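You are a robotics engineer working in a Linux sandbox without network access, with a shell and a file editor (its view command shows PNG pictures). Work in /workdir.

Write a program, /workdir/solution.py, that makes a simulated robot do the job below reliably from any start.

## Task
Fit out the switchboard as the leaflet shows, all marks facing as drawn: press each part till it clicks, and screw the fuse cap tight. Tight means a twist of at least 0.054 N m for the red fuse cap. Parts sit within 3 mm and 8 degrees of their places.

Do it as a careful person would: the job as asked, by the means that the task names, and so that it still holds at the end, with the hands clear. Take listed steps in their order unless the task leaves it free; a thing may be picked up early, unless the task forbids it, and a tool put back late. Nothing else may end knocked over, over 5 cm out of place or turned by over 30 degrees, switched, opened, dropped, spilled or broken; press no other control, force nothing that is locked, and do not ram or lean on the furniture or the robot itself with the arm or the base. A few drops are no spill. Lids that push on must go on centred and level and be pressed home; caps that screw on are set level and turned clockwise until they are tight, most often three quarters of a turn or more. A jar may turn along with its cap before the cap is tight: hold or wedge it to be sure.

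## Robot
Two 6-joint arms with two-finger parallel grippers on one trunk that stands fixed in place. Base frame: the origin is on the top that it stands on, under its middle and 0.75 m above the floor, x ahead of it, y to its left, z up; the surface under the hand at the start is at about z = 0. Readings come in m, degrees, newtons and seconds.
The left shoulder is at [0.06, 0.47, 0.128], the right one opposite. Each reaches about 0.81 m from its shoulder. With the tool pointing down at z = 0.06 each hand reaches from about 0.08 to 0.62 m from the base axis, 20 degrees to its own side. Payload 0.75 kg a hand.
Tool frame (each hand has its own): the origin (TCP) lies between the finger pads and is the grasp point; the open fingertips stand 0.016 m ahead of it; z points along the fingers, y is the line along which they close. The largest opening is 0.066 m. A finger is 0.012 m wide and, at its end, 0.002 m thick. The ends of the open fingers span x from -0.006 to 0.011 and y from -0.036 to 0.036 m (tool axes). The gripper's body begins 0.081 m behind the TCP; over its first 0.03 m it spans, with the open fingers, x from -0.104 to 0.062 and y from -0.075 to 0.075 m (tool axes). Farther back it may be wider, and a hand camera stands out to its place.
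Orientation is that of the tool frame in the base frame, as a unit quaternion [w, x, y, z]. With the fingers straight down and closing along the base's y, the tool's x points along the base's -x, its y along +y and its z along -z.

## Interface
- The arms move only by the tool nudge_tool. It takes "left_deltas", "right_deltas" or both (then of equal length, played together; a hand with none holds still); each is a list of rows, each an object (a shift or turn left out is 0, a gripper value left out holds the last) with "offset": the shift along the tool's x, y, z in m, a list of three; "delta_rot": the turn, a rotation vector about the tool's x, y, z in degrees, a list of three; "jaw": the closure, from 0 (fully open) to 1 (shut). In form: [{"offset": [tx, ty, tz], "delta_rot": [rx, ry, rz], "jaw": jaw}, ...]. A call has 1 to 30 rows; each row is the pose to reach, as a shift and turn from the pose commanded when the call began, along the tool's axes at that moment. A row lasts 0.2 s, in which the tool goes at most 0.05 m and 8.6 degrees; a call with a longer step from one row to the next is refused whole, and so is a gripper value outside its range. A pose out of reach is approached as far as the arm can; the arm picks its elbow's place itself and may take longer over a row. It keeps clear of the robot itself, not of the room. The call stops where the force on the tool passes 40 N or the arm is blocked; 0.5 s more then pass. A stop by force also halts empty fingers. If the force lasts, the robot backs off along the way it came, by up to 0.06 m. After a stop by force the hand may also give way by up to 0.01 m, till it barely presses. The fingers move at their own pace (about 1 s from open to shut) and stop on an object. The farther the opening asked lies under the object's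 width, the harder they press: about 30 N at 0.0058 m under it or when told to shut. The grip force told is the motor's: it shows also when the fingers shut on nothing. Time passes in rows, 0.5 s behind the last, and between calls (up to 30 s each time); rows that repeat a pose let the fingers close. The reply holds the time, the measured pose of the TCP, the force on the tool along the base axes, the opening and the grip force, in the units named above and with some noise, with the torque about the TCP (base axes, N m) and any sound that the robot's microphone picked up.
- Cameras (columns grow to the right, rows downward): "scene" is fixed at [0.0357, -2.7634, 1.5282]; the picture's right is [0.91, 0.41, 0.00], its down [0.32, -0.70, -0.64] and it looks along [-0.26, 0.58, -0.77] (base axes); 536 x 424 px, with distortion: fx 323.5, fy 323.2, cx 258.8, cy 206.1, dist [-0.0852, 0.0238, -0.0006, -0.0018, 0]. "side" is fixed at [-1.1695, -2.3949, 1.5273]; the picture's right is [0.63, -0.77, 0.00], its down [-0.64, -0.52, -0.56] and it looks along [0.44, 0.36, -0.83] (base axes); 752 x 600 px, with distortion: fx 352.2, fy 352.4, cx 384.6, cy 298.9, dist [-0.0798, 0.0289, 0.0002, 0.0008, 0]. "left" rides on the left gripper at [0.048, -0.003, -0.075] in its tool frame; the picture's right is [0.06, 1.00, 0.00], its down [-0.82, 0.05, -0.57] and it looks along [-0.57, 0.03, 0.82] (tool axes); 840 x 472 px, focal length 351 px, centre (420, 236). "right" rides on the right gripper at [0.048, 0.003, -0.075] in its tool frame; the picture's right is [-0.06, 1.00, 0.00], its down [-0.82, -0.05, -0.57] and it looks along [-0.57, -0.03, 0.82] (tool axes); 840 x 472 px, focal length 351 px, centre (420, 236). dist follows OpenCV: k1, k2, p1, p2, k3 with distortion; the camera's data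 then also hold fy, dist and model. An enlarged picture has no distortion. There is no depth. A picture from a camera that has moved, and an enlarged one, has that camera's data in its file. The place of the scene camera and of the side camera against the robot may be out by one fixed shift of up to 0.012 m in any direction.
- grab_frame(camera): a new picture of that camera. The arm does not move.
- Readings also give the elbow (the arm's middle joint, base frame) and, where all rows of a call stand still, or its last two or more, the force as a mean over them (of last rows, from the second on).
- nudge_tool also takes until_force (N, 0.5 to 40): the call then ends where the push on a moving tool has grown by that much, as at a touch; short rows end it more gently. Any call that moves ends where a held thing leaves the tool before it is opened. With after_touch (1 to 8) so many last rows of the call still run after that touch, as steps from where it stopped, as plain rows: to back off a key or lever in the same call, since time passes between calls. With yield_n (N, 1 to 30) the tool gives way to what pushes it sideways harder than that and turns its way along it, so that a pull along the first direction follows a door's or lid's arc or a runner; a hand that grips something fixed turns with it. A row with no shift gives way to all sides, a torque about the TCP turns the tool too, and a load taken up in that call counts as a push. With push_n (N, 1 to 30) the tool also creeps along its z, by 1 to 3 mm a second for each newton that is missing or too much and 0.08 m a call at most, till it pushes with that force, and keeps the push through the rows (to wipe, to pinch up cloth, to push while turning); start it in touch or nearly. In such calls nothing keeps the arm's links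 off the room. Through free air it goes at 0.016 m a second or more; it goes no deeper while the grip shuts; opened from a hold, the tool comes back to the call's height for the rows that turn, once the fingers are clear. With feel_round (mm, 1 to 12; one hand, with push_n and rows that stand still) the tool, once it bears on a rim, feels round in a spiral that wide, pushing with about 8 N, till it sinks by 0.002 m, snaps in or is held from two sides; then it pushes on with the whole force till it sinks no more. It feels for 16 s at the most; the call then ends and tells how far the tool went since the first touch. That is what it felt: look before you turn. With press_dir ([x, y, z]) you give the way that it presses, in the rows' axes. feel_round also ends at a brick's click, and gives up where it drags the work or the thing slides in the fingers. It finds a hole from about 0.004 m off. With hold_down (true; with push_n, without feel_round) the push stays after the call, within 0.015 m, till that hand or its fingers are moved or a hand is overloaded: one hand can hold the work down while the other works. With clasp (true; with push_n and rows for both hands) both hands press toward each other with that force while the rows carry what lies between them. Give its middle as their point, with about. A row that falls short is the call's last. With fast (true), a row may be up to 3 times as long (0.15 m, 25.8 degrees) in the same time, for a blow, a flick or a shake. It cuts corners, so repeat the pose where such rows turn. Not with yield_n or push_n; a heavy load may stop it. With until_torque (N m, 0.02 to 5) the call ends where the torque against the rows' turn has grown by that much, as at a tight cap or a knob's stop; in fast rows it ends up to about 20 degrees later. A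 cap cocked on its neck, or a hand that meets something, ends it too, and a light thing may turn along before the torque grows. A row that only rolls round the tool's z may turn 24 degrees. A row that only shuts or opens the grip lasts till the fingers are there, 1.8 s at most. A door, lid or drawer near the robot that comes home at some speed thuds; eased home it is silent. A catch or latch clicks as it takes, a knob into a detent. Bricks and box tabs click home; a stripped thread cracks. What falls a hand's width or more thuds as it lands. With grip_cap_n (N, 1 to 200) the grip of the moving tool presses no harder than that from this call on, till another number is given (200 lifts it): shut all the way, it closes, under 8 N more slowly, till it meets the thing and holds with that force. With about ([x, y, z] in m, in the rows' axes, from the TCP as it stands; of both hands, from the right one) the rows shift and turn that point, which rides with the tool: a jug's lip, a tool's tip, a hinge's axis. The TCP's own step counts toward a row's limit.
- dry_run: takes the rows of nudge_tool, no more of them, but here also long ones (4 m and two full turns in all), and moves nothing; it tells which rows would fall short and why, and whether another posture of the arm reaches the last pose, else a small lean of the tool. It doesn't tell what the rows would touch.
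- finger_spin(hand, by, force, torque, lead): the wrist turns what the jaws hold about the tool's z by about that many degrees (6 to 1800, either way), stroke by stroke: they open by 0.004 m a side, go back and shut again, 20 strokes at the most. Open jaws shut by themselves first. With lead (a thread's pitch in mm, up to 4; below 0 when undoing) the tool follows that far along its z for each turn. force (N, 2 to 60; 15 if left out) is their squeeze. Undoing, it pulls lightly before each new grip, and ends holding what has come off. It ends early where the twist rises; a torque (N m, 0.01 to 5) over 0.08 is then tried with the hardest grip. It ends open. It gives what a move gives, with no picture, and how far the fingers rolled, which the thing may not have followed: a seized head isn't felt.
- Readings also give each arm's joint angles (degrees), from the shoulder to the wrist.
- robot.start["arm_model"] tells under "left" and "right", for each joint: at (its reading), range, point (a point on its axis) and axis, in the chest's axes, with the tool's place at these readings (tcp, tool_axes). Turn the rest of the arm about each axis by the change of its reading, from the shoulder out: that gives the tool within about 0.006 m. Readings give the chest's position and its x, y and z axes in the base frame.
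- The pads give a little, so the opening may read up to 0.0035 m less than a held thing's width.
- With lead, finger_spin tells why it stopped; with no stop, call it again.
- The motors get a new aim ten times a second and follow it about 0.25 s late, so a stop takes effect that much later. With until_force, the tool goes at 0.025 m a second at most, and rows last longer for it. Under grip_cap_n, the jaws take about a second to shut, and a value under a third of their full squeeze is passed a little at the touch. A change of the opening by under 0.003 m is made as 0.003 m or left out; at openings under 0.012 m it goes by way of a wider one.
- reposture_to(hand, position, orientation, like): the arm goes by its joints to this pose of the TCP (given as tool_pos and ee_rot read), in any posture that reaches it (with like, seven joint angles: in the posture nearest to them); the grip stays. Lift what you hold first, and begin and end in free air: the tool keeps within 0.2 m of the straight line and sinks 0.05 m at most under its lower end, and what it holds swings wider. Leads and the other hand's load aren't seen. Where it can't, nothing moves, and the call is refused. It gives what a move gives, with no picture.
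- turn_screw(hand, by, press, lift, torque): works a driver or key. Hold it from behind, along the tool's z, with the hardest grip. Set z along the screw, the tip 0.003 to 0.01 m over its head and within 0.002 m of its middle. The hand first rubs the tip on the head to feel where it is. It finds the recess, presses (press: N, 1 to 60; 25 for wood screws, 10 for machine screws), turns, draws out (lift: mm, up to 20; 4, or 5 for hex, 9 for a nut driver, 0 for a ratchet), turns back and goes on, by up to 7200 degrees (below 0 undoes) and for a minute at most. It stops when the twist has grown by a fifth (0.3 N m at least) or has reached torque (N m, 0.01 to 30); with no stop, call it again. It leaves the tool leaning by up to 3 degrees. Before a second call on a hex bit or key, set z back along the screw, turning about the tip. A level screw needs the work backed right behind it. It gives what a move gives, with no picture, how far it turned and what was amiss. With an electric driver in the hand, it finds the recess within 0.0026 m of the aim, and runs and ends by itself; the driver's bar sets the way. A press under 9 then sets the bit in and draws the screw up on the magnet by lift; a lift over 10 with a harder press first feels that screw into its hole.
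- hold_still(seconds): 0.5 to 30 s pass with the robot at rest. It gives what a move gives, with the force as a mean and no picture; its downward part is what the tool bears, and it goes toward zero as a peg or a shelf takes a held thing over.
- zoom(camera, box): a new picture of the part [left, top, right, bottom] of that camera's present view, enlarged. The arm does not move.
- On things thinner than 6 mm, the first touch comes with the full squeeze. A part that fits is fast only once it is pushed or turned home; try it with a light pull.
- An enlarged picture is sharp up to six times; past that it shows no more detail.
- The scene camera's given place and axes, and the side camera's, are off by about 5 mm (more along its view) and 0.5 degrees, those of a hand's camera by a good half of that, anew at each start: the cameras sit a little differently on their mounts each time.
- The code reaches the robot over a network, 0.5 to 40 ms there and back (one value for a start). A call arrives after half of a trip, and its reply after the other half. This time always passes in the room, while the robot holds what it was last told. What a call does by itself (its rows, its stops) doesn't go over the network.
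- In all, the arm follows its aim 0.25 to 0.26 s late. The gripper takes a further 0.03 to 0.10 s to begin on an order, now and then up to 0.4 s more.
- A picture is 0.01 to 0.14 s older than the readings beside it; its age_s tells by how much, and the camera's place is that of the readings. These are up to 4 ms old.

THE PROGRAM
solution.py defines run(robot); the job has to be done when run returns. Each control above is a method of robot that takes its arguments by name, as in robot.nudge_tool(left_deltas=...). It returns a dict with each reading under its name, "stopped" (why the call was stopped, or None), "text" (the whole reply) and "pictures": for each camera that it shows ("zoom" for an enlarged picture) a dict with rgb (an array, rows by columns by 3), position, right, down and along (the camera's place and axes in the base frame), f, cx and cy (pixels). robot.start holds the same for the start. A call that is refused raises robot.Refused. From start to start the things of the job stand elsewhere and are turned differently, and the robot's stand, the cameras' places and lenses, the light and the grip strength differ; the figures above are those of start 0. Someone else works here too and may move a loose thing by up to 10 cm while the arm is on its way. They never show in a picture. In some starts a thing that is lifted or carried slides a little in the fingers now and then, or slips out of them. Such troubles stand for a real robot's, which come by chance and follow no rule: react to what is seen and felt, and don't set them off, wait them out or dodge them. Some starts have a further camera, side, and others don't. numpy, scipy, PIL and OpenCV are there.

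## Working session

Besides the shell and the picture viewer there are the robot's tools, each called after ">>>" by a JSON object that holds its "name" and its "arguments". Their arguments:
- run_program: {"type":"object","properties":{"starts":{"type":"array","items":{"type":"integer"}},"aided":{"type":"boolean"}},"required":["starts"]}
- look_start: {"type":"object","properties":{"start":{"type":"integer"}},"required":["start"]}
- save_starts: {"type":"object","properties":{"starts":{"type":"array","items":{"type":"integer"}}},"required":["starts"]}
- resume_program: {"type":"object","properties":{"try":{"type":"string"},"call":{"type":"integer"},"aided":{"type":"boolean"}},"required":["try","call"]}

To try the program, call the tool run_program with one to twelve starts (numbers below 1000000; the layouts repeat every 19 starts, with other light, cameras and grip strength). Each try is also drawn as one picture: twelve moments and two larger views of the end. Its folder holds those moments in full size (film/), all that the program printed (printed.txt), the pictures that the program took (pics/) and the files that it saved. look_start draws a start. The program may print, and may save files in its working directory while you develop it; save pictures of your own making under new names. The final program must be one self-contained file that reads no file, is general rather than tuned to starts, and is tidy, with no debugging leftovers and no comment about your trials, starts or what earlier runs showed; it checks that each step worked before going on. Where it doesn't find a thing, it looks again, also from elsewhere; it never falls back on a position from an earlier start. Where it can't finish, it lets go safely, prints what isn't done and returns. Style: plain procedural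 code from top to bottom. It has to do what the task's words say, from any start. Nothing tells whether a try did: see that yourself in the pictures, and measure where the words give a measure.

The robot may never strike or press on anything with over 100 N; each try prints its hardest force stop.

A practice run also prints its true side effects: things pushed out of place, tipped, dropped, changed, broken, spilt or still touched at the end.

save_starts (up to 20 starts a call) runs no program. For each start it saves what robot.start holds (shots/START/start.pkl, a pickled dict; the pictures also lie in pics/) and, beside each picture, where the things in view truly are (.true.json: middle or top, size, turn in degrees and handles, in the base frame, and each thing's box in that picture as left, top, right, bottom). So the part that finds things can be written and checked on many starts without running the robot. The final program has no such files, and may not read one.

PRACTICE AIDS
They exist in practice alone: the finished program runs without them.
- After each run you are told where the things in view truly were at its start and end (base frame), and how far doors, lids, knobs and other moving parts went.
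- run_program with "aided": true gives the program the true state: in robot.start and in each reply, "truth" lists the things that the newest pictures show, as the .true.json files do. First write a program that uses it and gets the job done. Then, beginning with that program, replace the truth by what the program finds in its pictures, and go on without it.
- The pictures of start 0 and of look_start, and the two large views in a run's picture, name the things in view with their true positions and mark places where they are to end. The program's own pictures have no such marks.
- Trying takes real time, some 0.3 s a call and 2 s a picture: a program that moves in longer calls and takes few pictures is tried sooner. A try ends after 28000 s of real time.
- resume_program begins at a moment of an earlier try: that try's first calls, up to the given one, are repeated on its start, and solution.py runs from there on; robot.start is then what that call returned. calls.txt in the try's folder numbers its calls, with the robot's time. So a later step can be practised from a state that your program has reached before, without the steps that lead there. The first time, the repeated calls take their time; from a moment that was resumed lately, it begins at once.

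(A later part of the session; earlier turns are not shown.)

View /workdir/v/a.jpg

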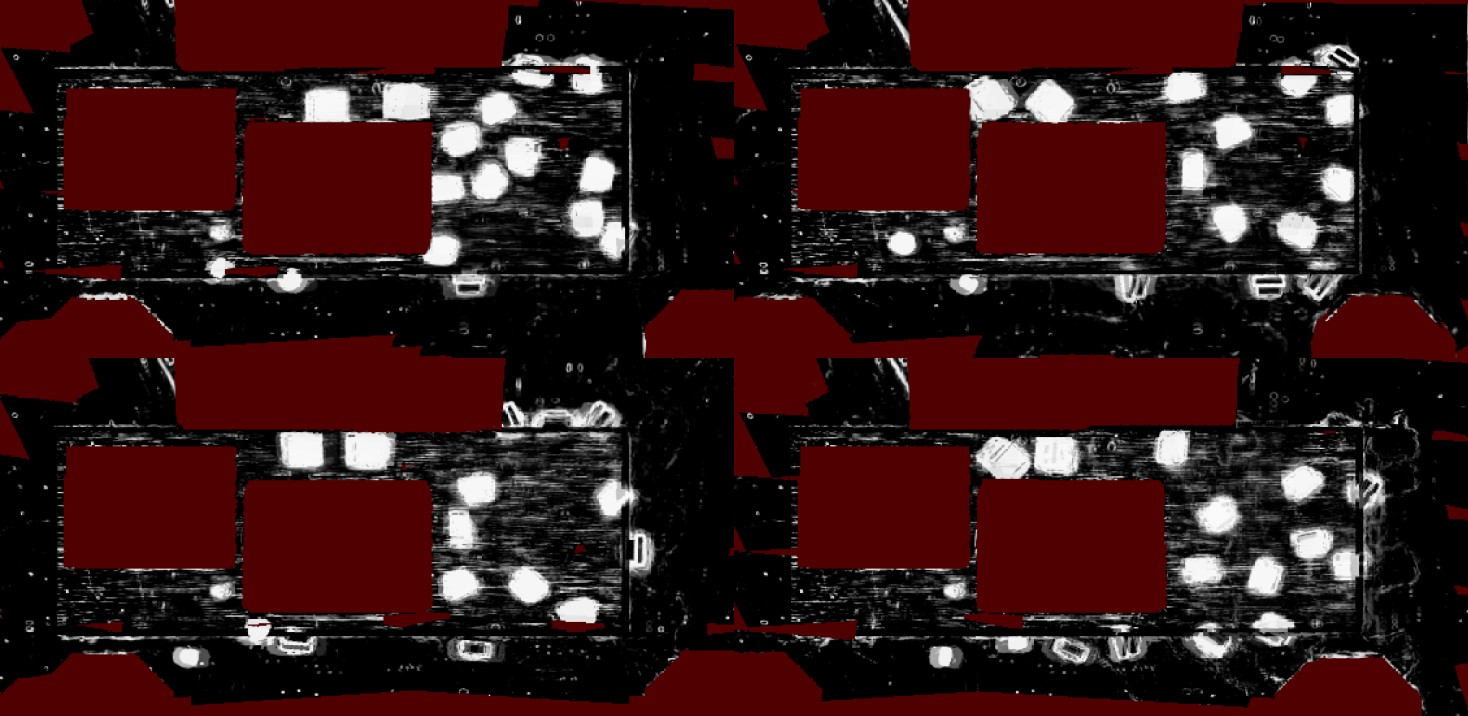

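```bash
cd /workdir && wc -l src/*.py dev/*.py && cat mk.sh
```

```text
   76 src/1_geometry.py
  102 src/2_shapes.py
  144 src/3_arms.py
  193 src/4_vision.py
  190 src/5_motion.py
  201 src/6_finding.py
   77 dev/base0.py
   22 dev/e1.py
   28 dev/e2.py
   29 dev/e3.py
   20 dev/e4.py
   24 dev/e5.py
   14 dev/e6.py
   40 dev/lab.py
   19 dev/log.py
    9 dev/off.py
   14 dev/pfit.py
   15 dev/t1.py
   10 dev/t10.py
   12 dev/t11.py
   26 dev/t12.py
   21 dev/t13.py
   27 dev/t14.py
   15 dev/t15.py
   11 dev/t16.py
   27 dev/t2.py
   28 dev/t3.py
   20 dev/t4.py
   19 dev/t5.py
    8 dev/t6.py
   10 dev/t7.py
   14 dev/t8.py
   14 dev/t9.py
  119 dev/vis0.py
   12 dev/x1.py
   49 dev/x2.py
 1659 total
#!/bin/bash
cat "$@" > /workdir/solution.py
```

```bash
cd /workdir && cat src/1_geometry.py src/2_shapes.py src/3_arms.py
```

```text
"""Fits out the switchboard: modules, cover, fuse link, fuse cap and knob.

Lengths are in mm and angles in degrees. Poses are 4 x 4 matrices in the job frame: its origin
is on the table under the middle of the case, x points away from the robot, y to its left, z up.
Each arm is calibrated against the case, and every part is measured in the hand cameras.
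"""
from types import SimpleNamespace as Record

import cv2
import numpy as np
from scipy.optimize import least_squares
from scipy.spatial.transform import Rotation

X, Y, Z = 0, 1, 2
UP = np.array([0.0, 0.0, 1.0])
job = Record()


# ---------------------------------------------------------------- geometry

def rot(axis, angle):
    """Turn about a coordinate axis; angle may be an array."""
    a = np.radians(angle)
    i, j = (axis + 1) % 3, (axis + 2) % 3
    T = np.tile(np.eye(4), np.shape(a) + (1, 1))
    T[..., i, i] = T[..., j, j] = np.cos(a)
    T[..., j, i] = np.sin(a)
    T[..., i, j] = -np.sin(a)
    return T


def shift(x=0.0, y=0.0, z=0.0):
    p = np.stack(np.broadcast_arrays(x, y, z), -1)
    T = np.tile(np.eye(4), p.shape[:-1] + (1, 1))
    T[..., :3, 3] = p
    return T


def inverse(T):
    return np.linalg.inv(T)


def apply(T, points):
    return points @ np.swapaxes(T[..., :3, :3], -1, -2) + T[..., None, :3, 3]


def unit(v):
    return v / (length(v)[..., None] + 1e-12)


def length(v):
    return np.linalg.norm(v, axis=-1)


def angle_between(a, b):
    return np.degrees(np.arccos(np.clip((unit(a) * unit(b)).sum(-1), -1, 1)))


def moved(T, step):
    """T shifted by step[:3] and turned about its own origin by the rotation vector step[3:]."""
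    T = T.copy()
    T[:3, :3] = Rotation.from_rotvec(np.radians(step[3:])).as_matrix() @ T[:3, :3]
    T[:3, 3] += step[:3]
    return T


def difference(A, B):
    """The step that leads from B to A."""
    turn = Rotation.from_matrix(A[..., :3, :3] @ np.swapaxes(B[..., :3, :3], -1, -2))
    return np.concatenate([A[..., :3, 3] - B[..., :3, 3], np.degrees(turn.as_rotvec())], -1)


def grid(*ranges):
    return [g.ravel() for g in np.meshgrid(*ranges, indexing="ij")]


# ---------------------------------------------------------------- shapes of the things

PAINTS = {  # a stretch in (log R/G, log G/B), its width, and the range of brightness
    "white": ((-0.04, -0.04), (0.1, 0.17), 0.05, 95, 255), "grey": ((-0.04, -0.04), (0.1, 0.17), 0.05, 70, 205),
    "dark": ((-0.03, -0.04), (0.1, 0.18), 0.06, 0, 110), "black": ((-0.03, -0.04), (0.1, 0.2), 0.06, 0, 75),
    "table": ((-0.07, -0.05), (0.04, 0.09), 0.04, 70, 160), "wood": ((0.12, 0.26), (0.23, 0.42), 0.04, 30, 230),
    "brass": ((0.13, 0.55), (0.27, 0.92), 0.08, 0, 255), "gold": ((0.06, 0.25), (0.2, 0.55), 0.05, 100, 255),
    "orange": ((0.42, 0.33), (0.8, 0.85), 0.09, 0, 255), "red": ((0.45, 0.02), (1.15, 0.32), 0.14, 0, 255),
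    "green": ((-0.25, 0.25), (-0.7, 0.45), 0.1, 0, 255), "blue": ((-0.06, -0.25), (-0.5, -0.6), 0.08, 0, 255)}


def prism(outline, z0, z1, paint, pose=np.eye(4), fillet=0.0, smooth=False):
    return Record(outline=np.array(outline, float), z0=z0, z1=z1, paint=paint, pose=pose,
                  fillet=fillet, smooth=smooth)


def block(sx, sy, z0, z1, paint, at=(0, 0), **options):
    corners = np.array([[-1, -1], [1, -1], [1, 1], [-1, 1]])
    return prism(corners * [sx / 2, sy / 2] + at, z0, z1, paint, **options)


def disc(diameter, z0, z1, paint, at=(0, 0), **options):
    a = np.arange(20) * np.pi / 10
    return prism(np.c_[np.cos(a), np.sin(a)] * diameter / 2 + at, z0, z1, paint, smooth=True, **options)


def make_shape(solids, spacing=1.5):
    """Bounding planes of convex solids, and points along their edges with the normals on both sides."""
    rows = []
    for s in solids:
        V = np.c_[s.outline, np.zeros(len(s.outline))]
        N = unit(np.cross(np.roll(V, -1, 0) - V, UP))
        R, low, high = s.pose[:3, :3], s.z0 * UP, s.z1 * UP
        normals = np.vstack([N, UP, -UP]) @ R.T
        s.hull = np.c_[normals, np.r_[(N * V).sum(1), s.z1, -s.z0] + normals @ s.pose[:3, 3]]
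        s.corners = apply(s.pose, np.vstack([V + low, V + high]))
        s.level = s.corners[:, 2].max()
        for i, (a, b) in enumerate(zip(V, np.roll(V, -1, 0))):
            edges = [(a + high, b + high, N[i], UP, False)]
            if s.z1 - s.z0 > 0.6:
                edges += [(a + low, b + low, N[i], -UP, False), (a + low, a + high, N[i - 1], N[i], s.smooth)]
            for p, q, n1, n2, smooth in edges:
                count = max(1, round(length(q - p) / spacing))
                for point in apply(s.pose, p + np.outer(np.arange(count) + 0.5, q - p) / count):
                    rows.append(np.r_[point, R @ unit(q - p), R @ n1, R @ n2, smooth, 0 if smooth else s.fillet])
    rows, corners = np.array(rows), np.vstack([s.corners for s in solids])
    return Record(points=rows[:, :3], along=rows[:, 3:6], normal1=rows[:, 6:9], normal2=rows[:, 9:12],
                  smooth=rows[:, 12] > 0, fillet=rows[:, 13], solids=solids, corners=corners,
                  middle=(corners.min(0) + corners.max(0)) / 2)


CASE_TOP, BOARD_TOP = 56.0, 12.0
CASE = shift(z=CASE_TOP)
SLOT_Y = [79.1 - 22.6 * i for i in range(6)] + [-67.8]
ROW_X = 39.0
CASE_SHAPE = make_shape(
    [block(160, 236, -0.5, 0, "grey")]
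    + [block(36.6, 19.6 if y > -60 else 42.2, 0, 0.1, "dark", (x, y)) for x in (-ROW_X, ROW_X) for y in SLOT_Y]
    + [disc(8, 0, 0.3, "white", (0, y)) for y in (-106, 106)], spacing=5)


def housing(width, paint):
    """A module: face slab above z = 0, body and foot below; its mark is toward +x."""
    return [block(45, width, 0, 12, paint, fillet=0.5), block(36, width - 2.6, -16, 0, "dark", fillet=0.4),
            block(33, width - 5.6, -18, -16, "dark", fillet=0.3)]


def rocker(paint, mark):
    tilt = shift(z=14.2) @ rot(Y, -4)
    return [block(35, 17, -3.5, 0, paint, pose=tilt, fillet=0.9), block(4, 11, 0, 0.2, mark, (12, 0), pose=tilt)]


def make_kind(family, solids, symmetry=1):
    """Symmetry counts the turns about z that leave the part the same; 0 stands for any turn."""
    return Record(family=family, shape=make_shape(solids), symmetry=symmetry)


NARROW, WIDE = 21.6, 44.2
KINDS = {
    "white switch": make_kind("narrow", housing(NARROW, "white") + rocker("white", "red")),
    "red switch": make_kind("narrow", housing(NARROW, "white") + rocker("red", "white")),
    "lamp": make_kind("narrow", housing(NARROW, "white") + [block(26, 13, 12, 13.5, "orange", fillet=0.7)], 2),
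    "bell push": make_kind("narrow", housing(NARROW, "white") + [block(35, 17, 12, 14, "green", fillet=0.9)], 2),
    "blank": make_kind("narrow", housing(NARROW, "grey"), 2),
    "charging port": make_kind("narrow", housing(NARROW, "blue")
                               + [block(5, 13, 12, 12.2, "dark", (x, 0)) for x in (-9, 9)], 2),
    "fuse holder": make_kind("narrow", housing(NARROW, "black") + [disc(12.4, 12, 19, "brass")], 2),
    "outlet": make_kind("wide", housing(WIDE, "white") + [
        disc(d, 12, 12.2, "dark", at) for d, at in ((8.4, (11.4, 0)), (6, (-9.7, 9.5)), (6, (-9.7, -9.5)))]),
    "regulator": make_kind("wide", housing(WIDE, "white") + [disc(6, 12, 21, "grey", fillet=1)] + [
        disc(2.2 + 0.6 * i, 12, 12.2, "blue", 18.5 * rot(Z, 120 - 60 * i)[:2, 0]) for i in range(5)]),
    "knob": make_kind("knob", [disc(28, 0, 16, "blue", fillet=0.8), block(11, 3.2, 16, 16.2, "white", (7, 0)),
                               disc(6.5, -0.1, 0, "black")]),
    "fuse cap": make_kind("cap", [disc(19.2, 0, 24, "red", fillet=0.6), disc(20, 6, 22.5, "red"),
                                  disc(13, -0.1, 0, "red")], 0),
    "fuse link": make_kind("link", [disc(6, -16, -10, "grey", fillet=0.6), disc(5.8, -10, 10, "white"),
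                                    disc(6, 10, 16, "grey", fillet=0.6)], 0),
    "cover": make_kind("cover", [block(x, y, 0, 8, "gold", at, fillet=0.4) for x, y, at in (
        (32, 236, (0, 0)), (18, 236, (71, 0)), (18, 236, (-71, 0)), (160, 27, (0, 104.5)), (160, 27, (0, -104.5)))], 2),
}


# ---------------------------------------------------------------- arms

UPPER_ARM, FOREARM, HAND, ELBOW_BEND = 305.94, 300.0, 199.6, 11.31
JOINT_LOW = np.array([-150, -80, 16, -160, 14, -168])
JOINT_HIGH = np.array([150, 66, 165, 160, 116, 168])
FRICTION = np.array([0.2, 0.55, 0.45, 0.1, 0.15, 0.2])
OPEN = 66.0
GRIP_POINT = shift(3, 0, 12)
DOWN = rot(Y, 180)


def make_arm(name, side):
    picture = job.robot.start["pictures"][name]
    camera = np.eye(4)
    camera[:3] = np.c_[picture["right"], picture["down"], picture["along"], np.multiply(picture["position"], 1000)]
    arm = Record(name=name, side=side, shoulder=np.array([60, 470 * side, 128.0]), sights=[], held=None,
                 focal=picture["f"], centre=np.array([picture["cx"], picture["cy"]]) - 0.5,
                 size=np.array(picture["rgb"].shape[1::-1]), command=None)
    read_arm(arm, job.robot.start)
    arm.nominal_mount = inverse(arm.reading) @ camera
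    set_calibration(arm, np.zeros(17))
    return arm


def set_calibration(arm, p):
    """Joint offsets, the place of the robot's base in the job frame, and the camera's seat."""
    arm.calibration, arm.offset = p, p[:6]
    arm.base = moved(shift(-334, -35), np.r_[p[6:11], 0])
    arm.mount = moved(arm.nominal_mount, p[11:])


def links(arm, q):
    """Frames of upper arm, forearm, wrist and tool in the robot's base frame."""
    q = np.moveaxis(q, -1, 0)
    upper = shift(*arm.shoulder) @ rot(Z, q[0]) @ rot(Y, q[1] + ELBOW_BEND)
    fore = upper @ shift(z=UPPER_ARM) @ rot(Y, q[2] - ELBOW_BEND)
    wrist = fore @ shift(z=FOREARM) @ rot(Z, q[3]) @ rot(Y, q[4])
    return upper, fore, wrist, wrist @ rot(Z, q[5]) @ shift(z=HAND)


def solve_links(arm, T):
    """Joint angles, elbow up, for a tool pose in the robot's base frame; NaN where out of reach."""
    w = T[..., :3, 3] - HAND * T[..., :3, 2] - arm.shoulder
    d = length(w)
    slope = np.degrees(np.arctan2(length(w[..., :2]), w[..., 2]))
    with np.errstate(invalid="ignore"):
        upper = slope - np.degrees(np.arccos((UPPER_ARM ** 2 + d * d - FOREARM ** 2) / (2 * UPPER_ARM * d)))
        fore = slope + np.degrees(np.arccos((FOREARM ** 2 + d * d - UPPER_ARM ** 2) / (2 * FOREARM * d)))
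    heading = np.degrees(np.arctan2(w[..., 1], w[..., 0]))
    M = rot(Y, -fore) @ rot(Z, -heading) @ T
    wrist = np.degrees([np.arctan2(M[..., 1, 2], M[..., 0, 2]), np.arccos(np.clip(M[..., 2, 2], -1, 1)),
                        np.arctan2(M[..., 2, 1], -M[..., 2, 0])])
    return np.stack([heading, upper - ELBOW_BEND, fore - upper + ELBOW_BEND, *wrist], -1)


def tool_pose(arm, q=None):
    return arm.base @ links(arm, (arm.q if q is None else q) + arm.offset)[3]


def joints_for(arm, T):
    return solve_links(arm, inverse(arm.base) @ T) - arm.offset


def in_range(q):
    return ((q > JOINT_LOW) & (q < JOINT_HIGH)).all(-1)


def sag(arm, q):
    """How far the soft joints give way under the arm's own weight."""
    upper, fore, wrist, tool = links(arm, q + arm.offset)
    hand = apply(tool, np.array([[-10.0, 0, -125]]))[..., 0, :]

    def lever(frame, axis, point):
        return (np.cross(point - frame[..., :3, 3], -UP * 0.00981 * 0.75) * axis).sum(-1)

    elbow, centre = fore[..., :3, 3], wrist[..., :3, 3]
    across = upper[..., :3, 1]
    torque = [0 * q[..., 0],
              lever(upper, across, hand) + lever(upper, across, 0.4 * elbow + 0.6 * centre)
              + 0.7 * lever(upper, across, elbow),
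              lever(fore, across, hand) + 0.6 * lever(fore, across, centre),
              lever(wrist, fore[..., :3, 2], hand), lever(wrist, wrist[..., :3, 1], hand), 0 * q[..., 0]]
    return np.stack(torque, -1) * [0, 0.15, 0.15, 0.8, 0.45, 0]


def read_arm(arm, reply):
    w, x, y, z = reply[arm.name + "_ee_rot"]
    arm.reading = shift(*np.multiply(reply[arm.name + "_tool_pos"], 1000))
    arm.reading[:3, :3] = Rotation.from_quat([x, y, z, w]).as_matrix()
    arm.q = solve_links(arm, arm.reading)
    arm.width = reply[arm.name + "_gripper_width"] * 1000


def act(control, **arguments):
    reply = getattr(job.robot, control)(**arguments)
    for arm in job.arms:
        read_arm(arm, reply)
    return reply


def row(step, width=None):
    """One row for nudge_tool from a step in the tool's axes."""
    d = difference(step, np.eye(4))
    jaw = {} if width is None else {"jaw": float(np.clip(1 - width / OPEN, 0, 1))}
    return {"offset": (d[:3] / 1000).tolist(), "delta_rot": d[3:].tolist(), **jaw}


def anchor(arm, q):
    """Commands an absolute pose, so that the relative rows start from a known one."""
    command = links(arm, q - sag(arm, q))[3]
    x, y, z, w = Rotation.from_matrix(command[:3, :3]).as_quat().tolist()
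    act("reposture_to", hand=arm.name, position=(command[:3, 3] / 1000).tolist(), orientation=[w, x, y, z])
    arm.command = command


def send(arm, aims, width=None, **options):
    """Plays joint aims as rows. Tells whether all of them ran."""
    commands = links(arm, aims)[3]
    for i in range(0, len(commands), 30):
        chunk = commands[i:i + 30]
        rows = [row(step, width) for step in inverse(arm.command) @ chunk]
        reply = act("nudge_tool", **{arm.name + "_deltas": rows}, **options)
        arm.command = chunk[-1]
        if reply["stopped"]:
            arm.command = None
            return False
    return True


def follow(arm, path, speed=200.0, width=None):
    """Runs along a dense path of joint angles, easing in and out, against sag and friction."""
    tools = links(arm, path)[3]
    steps = difference(tools[1:], tools[:-1])
    cost = np.maximum(length(steps[:, :3]) / (0.2 * speed), length(steps[:, 3:]) / 7.2)
    clock = np.r_[0, np.cumsum(np.maximum(cost, abs(np.diff(path, axis=0)).max(1) / 10) + 1e-9)]
    count = int(clock[-1]) + 3
    pace = np.minimum(1, np.minimum(np.arange(count) + 1, np.arange(count, 0, -1) - 0.4) / 2)
    ticks = np.r_[0, np.cumsum(pace)] / pace.sum() * clock[-1]
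    q = np.column_stack([np.interp(ticks, clock, joint) for joint in path.T])
    drag = FRICTION * np.tanh(np.diff(q, axis=0) / 0.03)
    aims = q[1:] - sag(arm, q[1:])
    return send(arm, np.vstack([aims + drag, aims[-1] + drag[-1], aims[-1]]), width)
```

```bash
cd /workdir && cat src/4_vision.py src/5_motion.py
```

```text
# ---------------------------------------------------------------- pictures

FINGER = np.array([  # height along the tool, span in x, inner and outer face
    [16.5, -2, 8.3, 0, 1.5], [0, -10, 11.5, 1.5, 8], [-16, -17, 14.5, 2.7, 17], [-34, -24.5, 18, 4, 25.5],
    [-47, -33, 27, 4.5, 29], [-58, -33, 27, 4.5, 30]])


def project(view, points):
    """Pixels of points given in the camera's frame."""
    return points[..., :2] / np.maximum(points[..., 2:], 1.0) * view.focal + view.centre


def pixels_of(view, points):
    return project(view, apply(inverse(view.pose), points))


def point_at(view, uv, z):
    """Where the line of sight of a pixel meets the height z."""
    ray = view.pose[:3, :3] @ np.r_[(uv - view.centre) / view.focal, 1]
    return view.pose[:3, 3] + ray * (z - view.pose[2, 3]) / ray[2]


def sample(image, uv):
    flat = uv.astype(np.float32).reshape(len(uv), -1, 2)
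    values = cv2.remap(image, flat, None, cv2.INTER_LINEAR, borderMode=cv2.BORDER_REPLICATE)
    return values.reshape(uv.shape[:-1] + image.shape[2:])


def is_free(view, uv):
    """Which pixels lie in the picture and are not covered by a finger."""
    inside = ((uv > 3) & (uv < np.array(view.free.shape[::-1]) - 4)).all(-1)
    u, v = np.moveaxis(np.where(inside[..., None], uv, 0).astype(int), -1, 0)
    return inside & (view.free[v, u] > 0)


def make_view(arm, picture):
    view = Record(image=cv2.GaussianBlur(picture["rgb"].astype(np.float32), (0, 0), 0.7), focal=picture["f"],
                  centre=np.array([picture["cx"], picture["cy"]]) - 0.5, pose=tool_pose(arm) @ arm.mount,
                  free=np.ones(picture["rgb"].shape[:2], np.uint8))
    for side in (-1, 1):
        corners = [[x, side * (arm.width / 2 + y), z + 1] for z, x0, x1, y0, y1 in FINGER
                   for x in (x0 - 1, x1 + 1) for y in (y0 - 1.5, y1 + 2.5)]
        outline = project(view, apply(inverse(arm.mount), np.array(corners)))
        cv2.fillConvexPoly(view.free, cv2.convexHull(outline.astype(np.int32)), 0)
    return view


def photograph(arm, point=None, span=None):
    """A picture of the hand camera: all of it, or an enlargement that spans so many mm round a point."""
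    if point is None:
        return make_view(arm, job.robot.grab_frame(camera=arm.name)["pictures"][arm.name])
    seen = apply(inverse(tool_pose(arm) @ arm.mount), point[None])[0]
    half = arm.size / 2 * np.clip(span * arm.focal / seen[2] / arm.size[1], 1 / 6, 0.95)
    middle = np.clip(project(arm, seen), half, arm.size - half)
    box = np.r_[middle - half, middle + half].astype(int).tolist()
    return make_view(arm, job.robot.zoom(camera=arm.name, box=box)["pictures"]["zoom"])


# ---------------------------------------------------------------- fitting shapes to edges

def ray_spans(hull, start, ray, shrink=0.0):
    """Where rays enter and leave a convex solid, in ray lengths."""
    height = start @ hull[:, :3].T - hull[:, 3] + shrink
    rate = ray @ hull[:, :3].T + 1e-12
    t = -height / rate
    return np.where(rate < 0, t, -1e9).max(-1), np.where(rate > 0, t, 1e9).min(-1)


def visible_edges(shape, eye):
    """Edge points of a shape that an eye in the shape's frame sees, and their directions."""
    sight = unit(eye - shape.points)
    a, b = (sight * shape.normal1).sum(1), (sight * shape.normal2).sum(1)
    i = np.flatnonzero(np.where(shape.smooth, a * b < 0, np.maximum(a, b) > 0.02))
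    for solid in shape.solids:
        enter, leave = ray_spans(solid.hull, shape.points[i], eye - shape.points[i], 0.2)
        i = i[np.maximum(enter, 0) >= np.minimum(leave, 1)]
    corner = shape.normal1[i] + shape.normal2[i]
    outward = unit(np.cross(shape.along[i], sight[i]))
    outward *= np.sign((outward * corner).sum(1))[:, None]
    rounded = np.where((a * b < 0)[i, None], outward, unit(corner)) - corner
    return shape.points[i] + shape.fillet[i, None] * rounded, shape.along[i]


def edge_pixels(view, shape, T):
    """Visible edge points with their pixels and the unit normals of the edges in the picture."""
    C = inverse(view.pose) @ T
    points, along = visible_edges(shape, inverse(C)[:3, 3])
    uv = project(view, apply(C, points))
    tangent = unit(project(view, apply(C, points + 0.1 * along)) - uv)
    return points, uv, tangent[:, ::-1] * [-1, 1]


def find_edges(view, shape, T, reach):
    """The four strongest steps in the picture across each expected edge point."""
    points, uv, normal = edge_pixels(view, shape, T)
    keep = is_free(view, uv)
    if keep.sum() < 12:
        return None
    points, uv, normal = points[keep], uv[keep], normal[keep]
    across = np.arange(-int(reach) - 2, int(reach) + 3)
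    line = uv[:, None] + across[:, None] * normal[:, None]
    profile = sum(sample(view.image, line + k * normal[:, None, ::-1] * [1, -1]) for k in (-1.5, 0, 1.5)) / 3
    slope = np.sqrt(((profile[:, 2:] - profile[:, :-2]) ** 2).mean(2))
    left, middle, right = slope[:, :-2], slope[:, 1:-1], slope[:, 2:]
    peak = np.where((middle >= left) & (middle > right), middle, 0)
    best = np.argsort(-peak, 1)[:, :4]
    place = across[2:-2] + 0.5 * (left - right) / np.minimum(left - 2 * middle + right, -1e-6)
    contrast = np.take_along_axis(peak / (profile[:, 2:-2].mean(2) + 25), best, 1)
    return Record(points=points, uv=uv, normal=normal, place=np.take_along_axis(place, best, 1),
                  weight=contrast ** 2 / (contrast ** 2 + 0.06 ** 2))


def match_edges(view, edges, T, spread):
    """Distance of each edge point to its best step, its weight, and how it changes with the pose."""
    world = apply(T, edges.points)
    seen = apply(inverse(view.pose), world)
    miss = edges.place - ((project(view, seen) - edges.uv) * edges.normal).sum(1)[:, None]
    weight = edges.weight / (1 + (miss / spread) ** 2) ** 2
    best = np.arange(len(miss)), weight.argmax(1)
    slope = np.c_[edges.normal, -(edges.normal * seen[:, :2]).sum(1) / seen[:, 2]]
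    slope = slope * view.focal / seen[:, 2:] @ view.pose[:3, :3].T
    return miss[best], weight[best], np.c_[slope, np.radians(np.cross(world - T[:3, 3], slope))]


def fit(views, shape, T, reaches=(8, 4, 2.5), doubt=(20,) * 6):
    """Pulls a pose onto the edges of the pictures. Gives the pose, the share of edges found, and its certainty."""
    guess, prior = T, np.diag(1 / np.square(doubt))
    for reach in reaches:
        found = [(view, find_edges(view, shape, T, 1.5 * reach)) for view in views]
        found = [(view, edges) for view, edges in found if edges]
        if not found:
            return guess, 0.0, prior
        for spread in reach * np.array([1, 0.7, 0.5, 0.5]):
            miss, weight, slope = map(np.concatenate, zip(*[match_edges(v, e, T, spread) for v, e in found]))
            weighted = slope.T * weight / spread ** 2
            certainty = weighted @ slope + prior
            T = moved(T, np.linalg.solve(certainty, weighted @ miss - prior @ difference(T, guess)))
    return T, weight.mean(), certainty


def reduced(view, scale, middle, half):
    """A smaller copy of the part of a picture round a pixel, with its edge strength in twelve directions."""
    size = (2 * np.multiply(half, scale)).astype(int).tolist()
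    warp = np.c_[np.eye(2) * scale, (half - middle) * scale]
    image = cv2.warpAffine(cv2.GaussianBlur(view.image, (0, 0), 0.45 / scale), warp, size,
                           borderMode=cv2.BORDER_REPLICATE)
    free = cv2.warpAffine(view.free, warp, size, flags=cv2.INTER_NEAREST)
    level = np.log(image + 25)
    gx, gy = cv2.Sobel(level, cv2.CV_32F, 1, 0) / 4, cv2.Sobel(level, cv2.CV_32F, 0, 1) / 4
    xx, xy, yy = (gx * gx).mean(2), (gx * gy).mean(2), (gy * gy).mean(2)
    strength, twice = (xx + yy) / (xx + yy + 0.06 ** 2) * free, np.arctan2(2 * xy, xx - yy)
    maps = np.array([cv2.GaussianBlur(strength * np.maximum(np.cos(twice - k * np.pi / 6), 0) ** 3, (0, 0), 0.8)
                     for k in range(12)])
    return Record(image=image, free=free, pose=view.pose, focal=view.focal * scale, centre=warp @ np.r_[view.centre, 1],
                  strength=strength, edges=(maps - maps.mean(0)) * free, gains=None)


def render(view, shape, T):
    """Rows, columns and paints of the pixels that a shape covers; its solids are stacked along z."""
    C = inverse(view.pose) @ T
    eye_height = inverse(C)[2, 3]
    canvas = np.zeros(view.free.shape, np.uint8)
    for solid in sorted(shape.solids, key=lambda s: -abs(s.level - eye_height)):
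        outline = np.clip(16 * project(view, apply(C, solid.corners)), -1e5, 1e5).astype(np.int32)
        cv2.fillConvexPoly(canvas, cv2.convexHull(outline), 1 + list(PAINTS).index(solid.paint), shift=4)
    v, u = np.nonzero(canvas)
    return v, u, canvas[v, u] - 1


def slide(view, shape, poses, reach):
    """Slides each pose over a reduced picture. Gives the poses at their best places, best first."""
    r = int(reach)
    maps = view.edges if view.gains is None else np.concatenate([view.edges, view.gains * 6])
    windows = np.lib.stride_tricks.sliding_window_view(np.pad(maps, ((0, 0), (2 * r, 2 * r), (2 * r, 2 * r))),
                                                       (2 * r + 1, 2 * r + 1), (1, 2))
    results = []
    for T in poses:
        _, uv, normal = edge_pixels(view, shape, T)
        direction = np.round(np.arctan2(normal[:, 1], normal[:, 0]) * 12 / np.pi).astype(int) % 12
        at = np.round(uv).astype(int) + r
        ok = ((at >= 0) & (at < windows.shape[2:0:-1])).all(1)
        total = windows[direction[ok], at[ok, 1], at[ok, 0]].sum(0)
        if view.gains is not None:
            v, u, paint = render(view, shape, T)
            some = (v % 4 == 0) & (u % 4 == 0)
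            total += windows[12 + paint[some], v[some] + r, u[some] + r].sum(0)
        step = np.array(np.unravel_index(total.argmax(), total.shape))[::-1] - r
        middle = apply(T, shape.middle[None])[0]
        target = point_at(view, pixels_of(view, middle[None])[0] + step, middle[2])
        results.append((total.max(), shift(*target - middle) @ T))
    return [T for _, T in sorted(results, key=lambda result: -result[0])]


# ---------------------------------------------------------------- keeping clear

def box(x, y, z, pose=np.eye(4)):
    """An obstacle from its spans along the axes of a pose."""
    low, high = np.array([x, y, z], float).T
    T, half = pose @ shift(*(low + high) / 2), (high - low) / 2
    return Record(to_box=inverse(T), half=half, middle=T[:3, 3], extent=abs(T[:3, :3]) @ half)


TABLE = box((-900, 900), (-900, 900), (-100, 0))
BOARD = box((-130, 180), (-440, 440), (-20, BOARD_TOP))
BOARD_FACE = box((-126, 176), (-436, 436), (BOARD_TOP - 0.1, BOARD_TOP))
CASE_BOX = box((-80, 80), (-118, 118), (0, CASE_TOP))
FIXTURES = [TABLE, BOARD, CASE_BOX,
            box((-96, 96), (-134, 134), (0, 33)),  # cleats
            box((0, 200), (-250, 245), (-5, 305), shift(x=188) @ rot(Y, 26))]  # leaflet


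def hand_points(width):
    """Points on the hand in the tool's frame, each with the room it wants beyond itself."""
    points = []
    for z in (16.5, 12, 7, 1, -6, -14, -24, -35, -47, -60, -72):
        x0, x1, y0, y1 = (np.interp(-z, -FINGER[:, 0], column) for column in FINGER[:, 1:].T)
        points += [[x, side * (width / 2 + y), z, max(0, (7 - z) * 0.07)]
                   for x in (x0, (x0 + x1) / 2, x1) for y in (y0, y1) for side in (-1, 1)]
    points += [[x, y, z, 8] for x in (-25, 18) for y in range(-75, 76, 15) for z in (-77, -98)]
    points += [[x, y, z, 9] for x, z in ((-38, -88), (44, -75), (59, -80), (-116, -120), (-106, -98), (-94, -96),
                                         (-75, -106), (-78, -138)) for y in (-18, 0, 18)]
    points += [[0, 0, z, 52] for z in (-140, -170, -200)]
    return np.array(points, float)


def distance_to(obstacles, points, room=0.0, far=40.0):
    """Least signed distance of each set of points to the obstacles, up to far."""
    flat = points.reshape(-1, 3)
    room = np.broadcast_to(room, points.shape[:-1]).ravel()
    least = np.full(len(flat), far)
    for b in obstacles:
        near = np.flatnonzero(flat[:, 2] - room < b.middle[2] + b.extent[2] + far)
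        near = near[(abs(flat[near, :2] - b.middle[:2]) < b.extent[:2] + far + room[near, None]).all(1)]
        out = abs(apply(b.to_box, flat[near])) - b.half
        gap = length(np.maximum(out, 0)) + np.minimum(out.max(1), 0) - room[near]
        least[near] = np.minimum(least[near], gap)
    return least.reshape(points.shape[:-1]).min(-1)


def boxes_of(part):
    """The larger solids of a part as obstacles."""
    return [box(*np.c_[s.corners.min(0), s.corners.max(0)], part.pose)
            for s in KINDS[part.name].shape.solids if s.z1 - s.z0 > 1]


def obstacles(but=None):
    """Fixtures, the robot's own stands, and all parts that are not in a hand."""
    base = job.arms[0].base
    stands = [box((-60, 60), (-60, 60), (-10, 130), base)]
    for arm in job.arms:
        for turn in (0, 45):
            foot = arm.base @ shift(*arm.shoulder[:2]) @ rot(Z, turn)
            stands += [box((-104, 104), (-44, 44), (-10, 22), foot), box((-44, 44), (-104, 104), (-10, 22), foot),
                       box((-58, 58), (-58, 58), (-10, 150), foot)]
    loose = [part for part in job.parts if part is not but and all(part is not arm.held for arm in job.arms)]
    return FIXTURES + stands + job.supports + [b for part in loose for b in boxes_of(part)]


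def clearance(arm, q, width, things, far=40.0):
    """Room round hand and forearm at each of the joint angles."""
    _, fore, _, tool = links(arm, q + arm.offset)
    hand = hand_points(width)
    forearm = apply(arm.base @ fore, np.outer([150, 200, 250], UP))
    return np.minimum(distance_to(things, apply(arm.base @ tool, hand[:, :3]), hand[:, 3], far),
                      distance_to(things, forearm, 45, far))


# ---------------------------------------------------------------- moving

def travel(arm, q, width=None):
    """Goes by the joints, in an arch that is high enough, after parking the other arm."""
    for other in job.arms:
        if other is not arm and arm.side * q[0] < -1 and abs(other.q - home(other)).max() > 10:
            travel(other, home(other))
    if arm.command is None:
        anchor(arm, arm.q)
    things, s = obstacles(), np.linspace(0, 1, 31)[:, None]
    straight = arm.q + (q - arm.q) * s
    best = None
    for lift, fold in ((0, 0), (6, 0), (12, 6), (20, 5), (20, 20), (32, 15), (32, 35), (45, 45)):
        path = straight + np.sin(np.pi * s) ** 0.7 * [0, -lift, fold, 0, 0, 0] if lift else straight
        room = clearance(arm, path, max(arm.width, width or 0), things)
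        if arm.held:
            load = apply(tool_pose(arm, path) @ arm.held.in_hand, arm.held.kind.shape.corners)
            room = np.minimum(room, distance_to(things, load))
        wanted = np.minimum(25, np.minimum(room[0] + 60 * s[:, 0], room[-1] + 60 * s[::-1, 0]) - 3)
        lack = (wanted - room).max() + 100 * (not in_range(path[1:-1]).all() and lift > 0)
        if best is None or lack < best[0]:
            best = lack, path
        if lack <= 0:
            break
    return follow(arm, best[1], width=width)


def home(arm):
    return np.array([0, -25, 95, 0, 95, 0.0])


def straight_path(arm, start, end, count=12):
    step = difference(end, start)
    return joints_for(arm, np.array([moved(start, step * s) for s in np.linspace(0, 1, count)]))


def move_straight(arm, T, speed=80.0, width=None):
    path = straight_path(arm, tool_pose(arm), T)
    if np.isnan(path).any() or abs(np.diff(path, axis=0)).max() > 40:
        return False
    return follow(arm, path, speed, width)


def view_joints(arm, point, distance, tilts=(0, 15, 30), room=20):
    """Postures from which the camera sees a point between the fingers, and their lines of sight."""
    heading, tilt, spin = grid(np.arange(0, 360, 45), tilts, np.arange(0, 360, 30))
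    line = rot(Y, -20)[:3, 2]
    T = shift(*point) @ rot(Z, heading) @ rot(Y, tilt) @ rot(Z, spin - heading) @ DOWN
    T = T @ shift(*-(arm.mount[:3, 3] + distance * line))
    q = joints_for(arm, T)
    ok = in_range(q) & (abs(q[:, 3]) < 100)
    ok[ok] = clearance(arm, q[ok], OPEN, obstacles()) > room
    return q[ok], T[ok, :3, :3] @ line


def effort(arm, q):
    """Roughly the seconds it takes to get to the joint angles."""
    turn = abs(q - arm.q)
    other = any(o is not arm and abs(o.q - home(o)).max() > 10 for o in job.arms)
    return np.maximum(turn.max(-1), turn[..., 3:].sum(-1) * 0.7) / 36 + 3 * other


# ---------------------------------------------------------------- calibration

CALIBRATION_DOUBT = np.array([4, 3, 3, 4, 4, 4, 40, 80, 8, 0.5, 0.5, 3, 3, 3, 0.3, 0.3, 0.3])


def sight_case(arm, view, reach):
    """Looks for the case within reach pixels of where it should be, and refines the arm's calibration."""
    guesses = [CASE]
    if reach:
        turn, rise = grid([-12, -6, 0, 6, 12], [-20, 0, 20])
        small = reduced(view, 0.25, arm.size / 2, arm.size / 2)
        best = slide(small, CASE_SHAPE, CASE @ rot(Z, turn) @ shift(z=rise), reach / 4)[:3]
        guesses = [T @ shift(y=y) for T in best for y in (0, -22.6, 22.6)]
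    fits = [fit([view], CASE_SHAPE, T, (12, 8, 4, 2.5)) for T in guesses]
    T, score, certainty = max(fits, key=lambda f: f[1])
    if score < 0.55:
        return False
    spread = 4 * np.linalg.inv(certainty) + np.diag([0.2, 0.2, 0.2, 0.08, 0.08, 0.08]) ** 2
    arm.sights.append((arm.q, inverse(view.pose) @ T, np.linalg.cholesky(np.linalg.inv(spread)).T))
    q, seen, weights = map(np.array, zip(*arm.sights))

    def misfit(p):
        set_calibration(arm, p)
        miss = difference(tool_pose(arm, q) @ arm.mount @ seen, CASE)
        return np.r_[(weights @ miss[..., None]).ravel(), p / CALIBRATION_DOUBT]

    p = least_squares(misfit, arm.calibration, x_scale=CALIBRATION_DOUBT, loss="soft_l1", f_scale=2).x
    worst = abs(misfit(p)[:-17]).reshape(-1, 6).max(1)
    if len(worst) > 3 and worst.max() > 8:
        del arm.sights[worst.argmax()]
    return True


def calibrate(arm):
    """Pictures of the case from well spread postures give the arm's errors and its place."""
    visited = []
    for attempt in range(20):
        known = len(arm.sights)
        if known >= 9:
            return True
        point = CASE[:3, 3] + [0, 30 * arm.side + (not known) * 50 * (0, 1, -1)[attempt % 3], 0]
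        q, line = view_joints(arm, point, 270 if known < 2 else 210, (0, 20, 40), 38 if known < 3 else 25)
        slant = angle_between(line, -UP)
        if known:
            novelty = np.min([length((q - v) * [2, 2, 2, 1.5, 1.5, 0.6]) for v in visited], 0)
            cost = 12 * effort(arm, q) - np.minimum(novelty, 25 + 25 * known) + 1000 * (slant > 40)
        else:
            cost = slant + 0.2 * abs(q[:, 5]) + 0.2 * abs(q[:, 3])
        visited.append(q[cost.argmin()])
        travel(arm, visited[-1], OPEN)
        sight_case(arm, photograph(arm), 200 if not known else 60)
    return False
```

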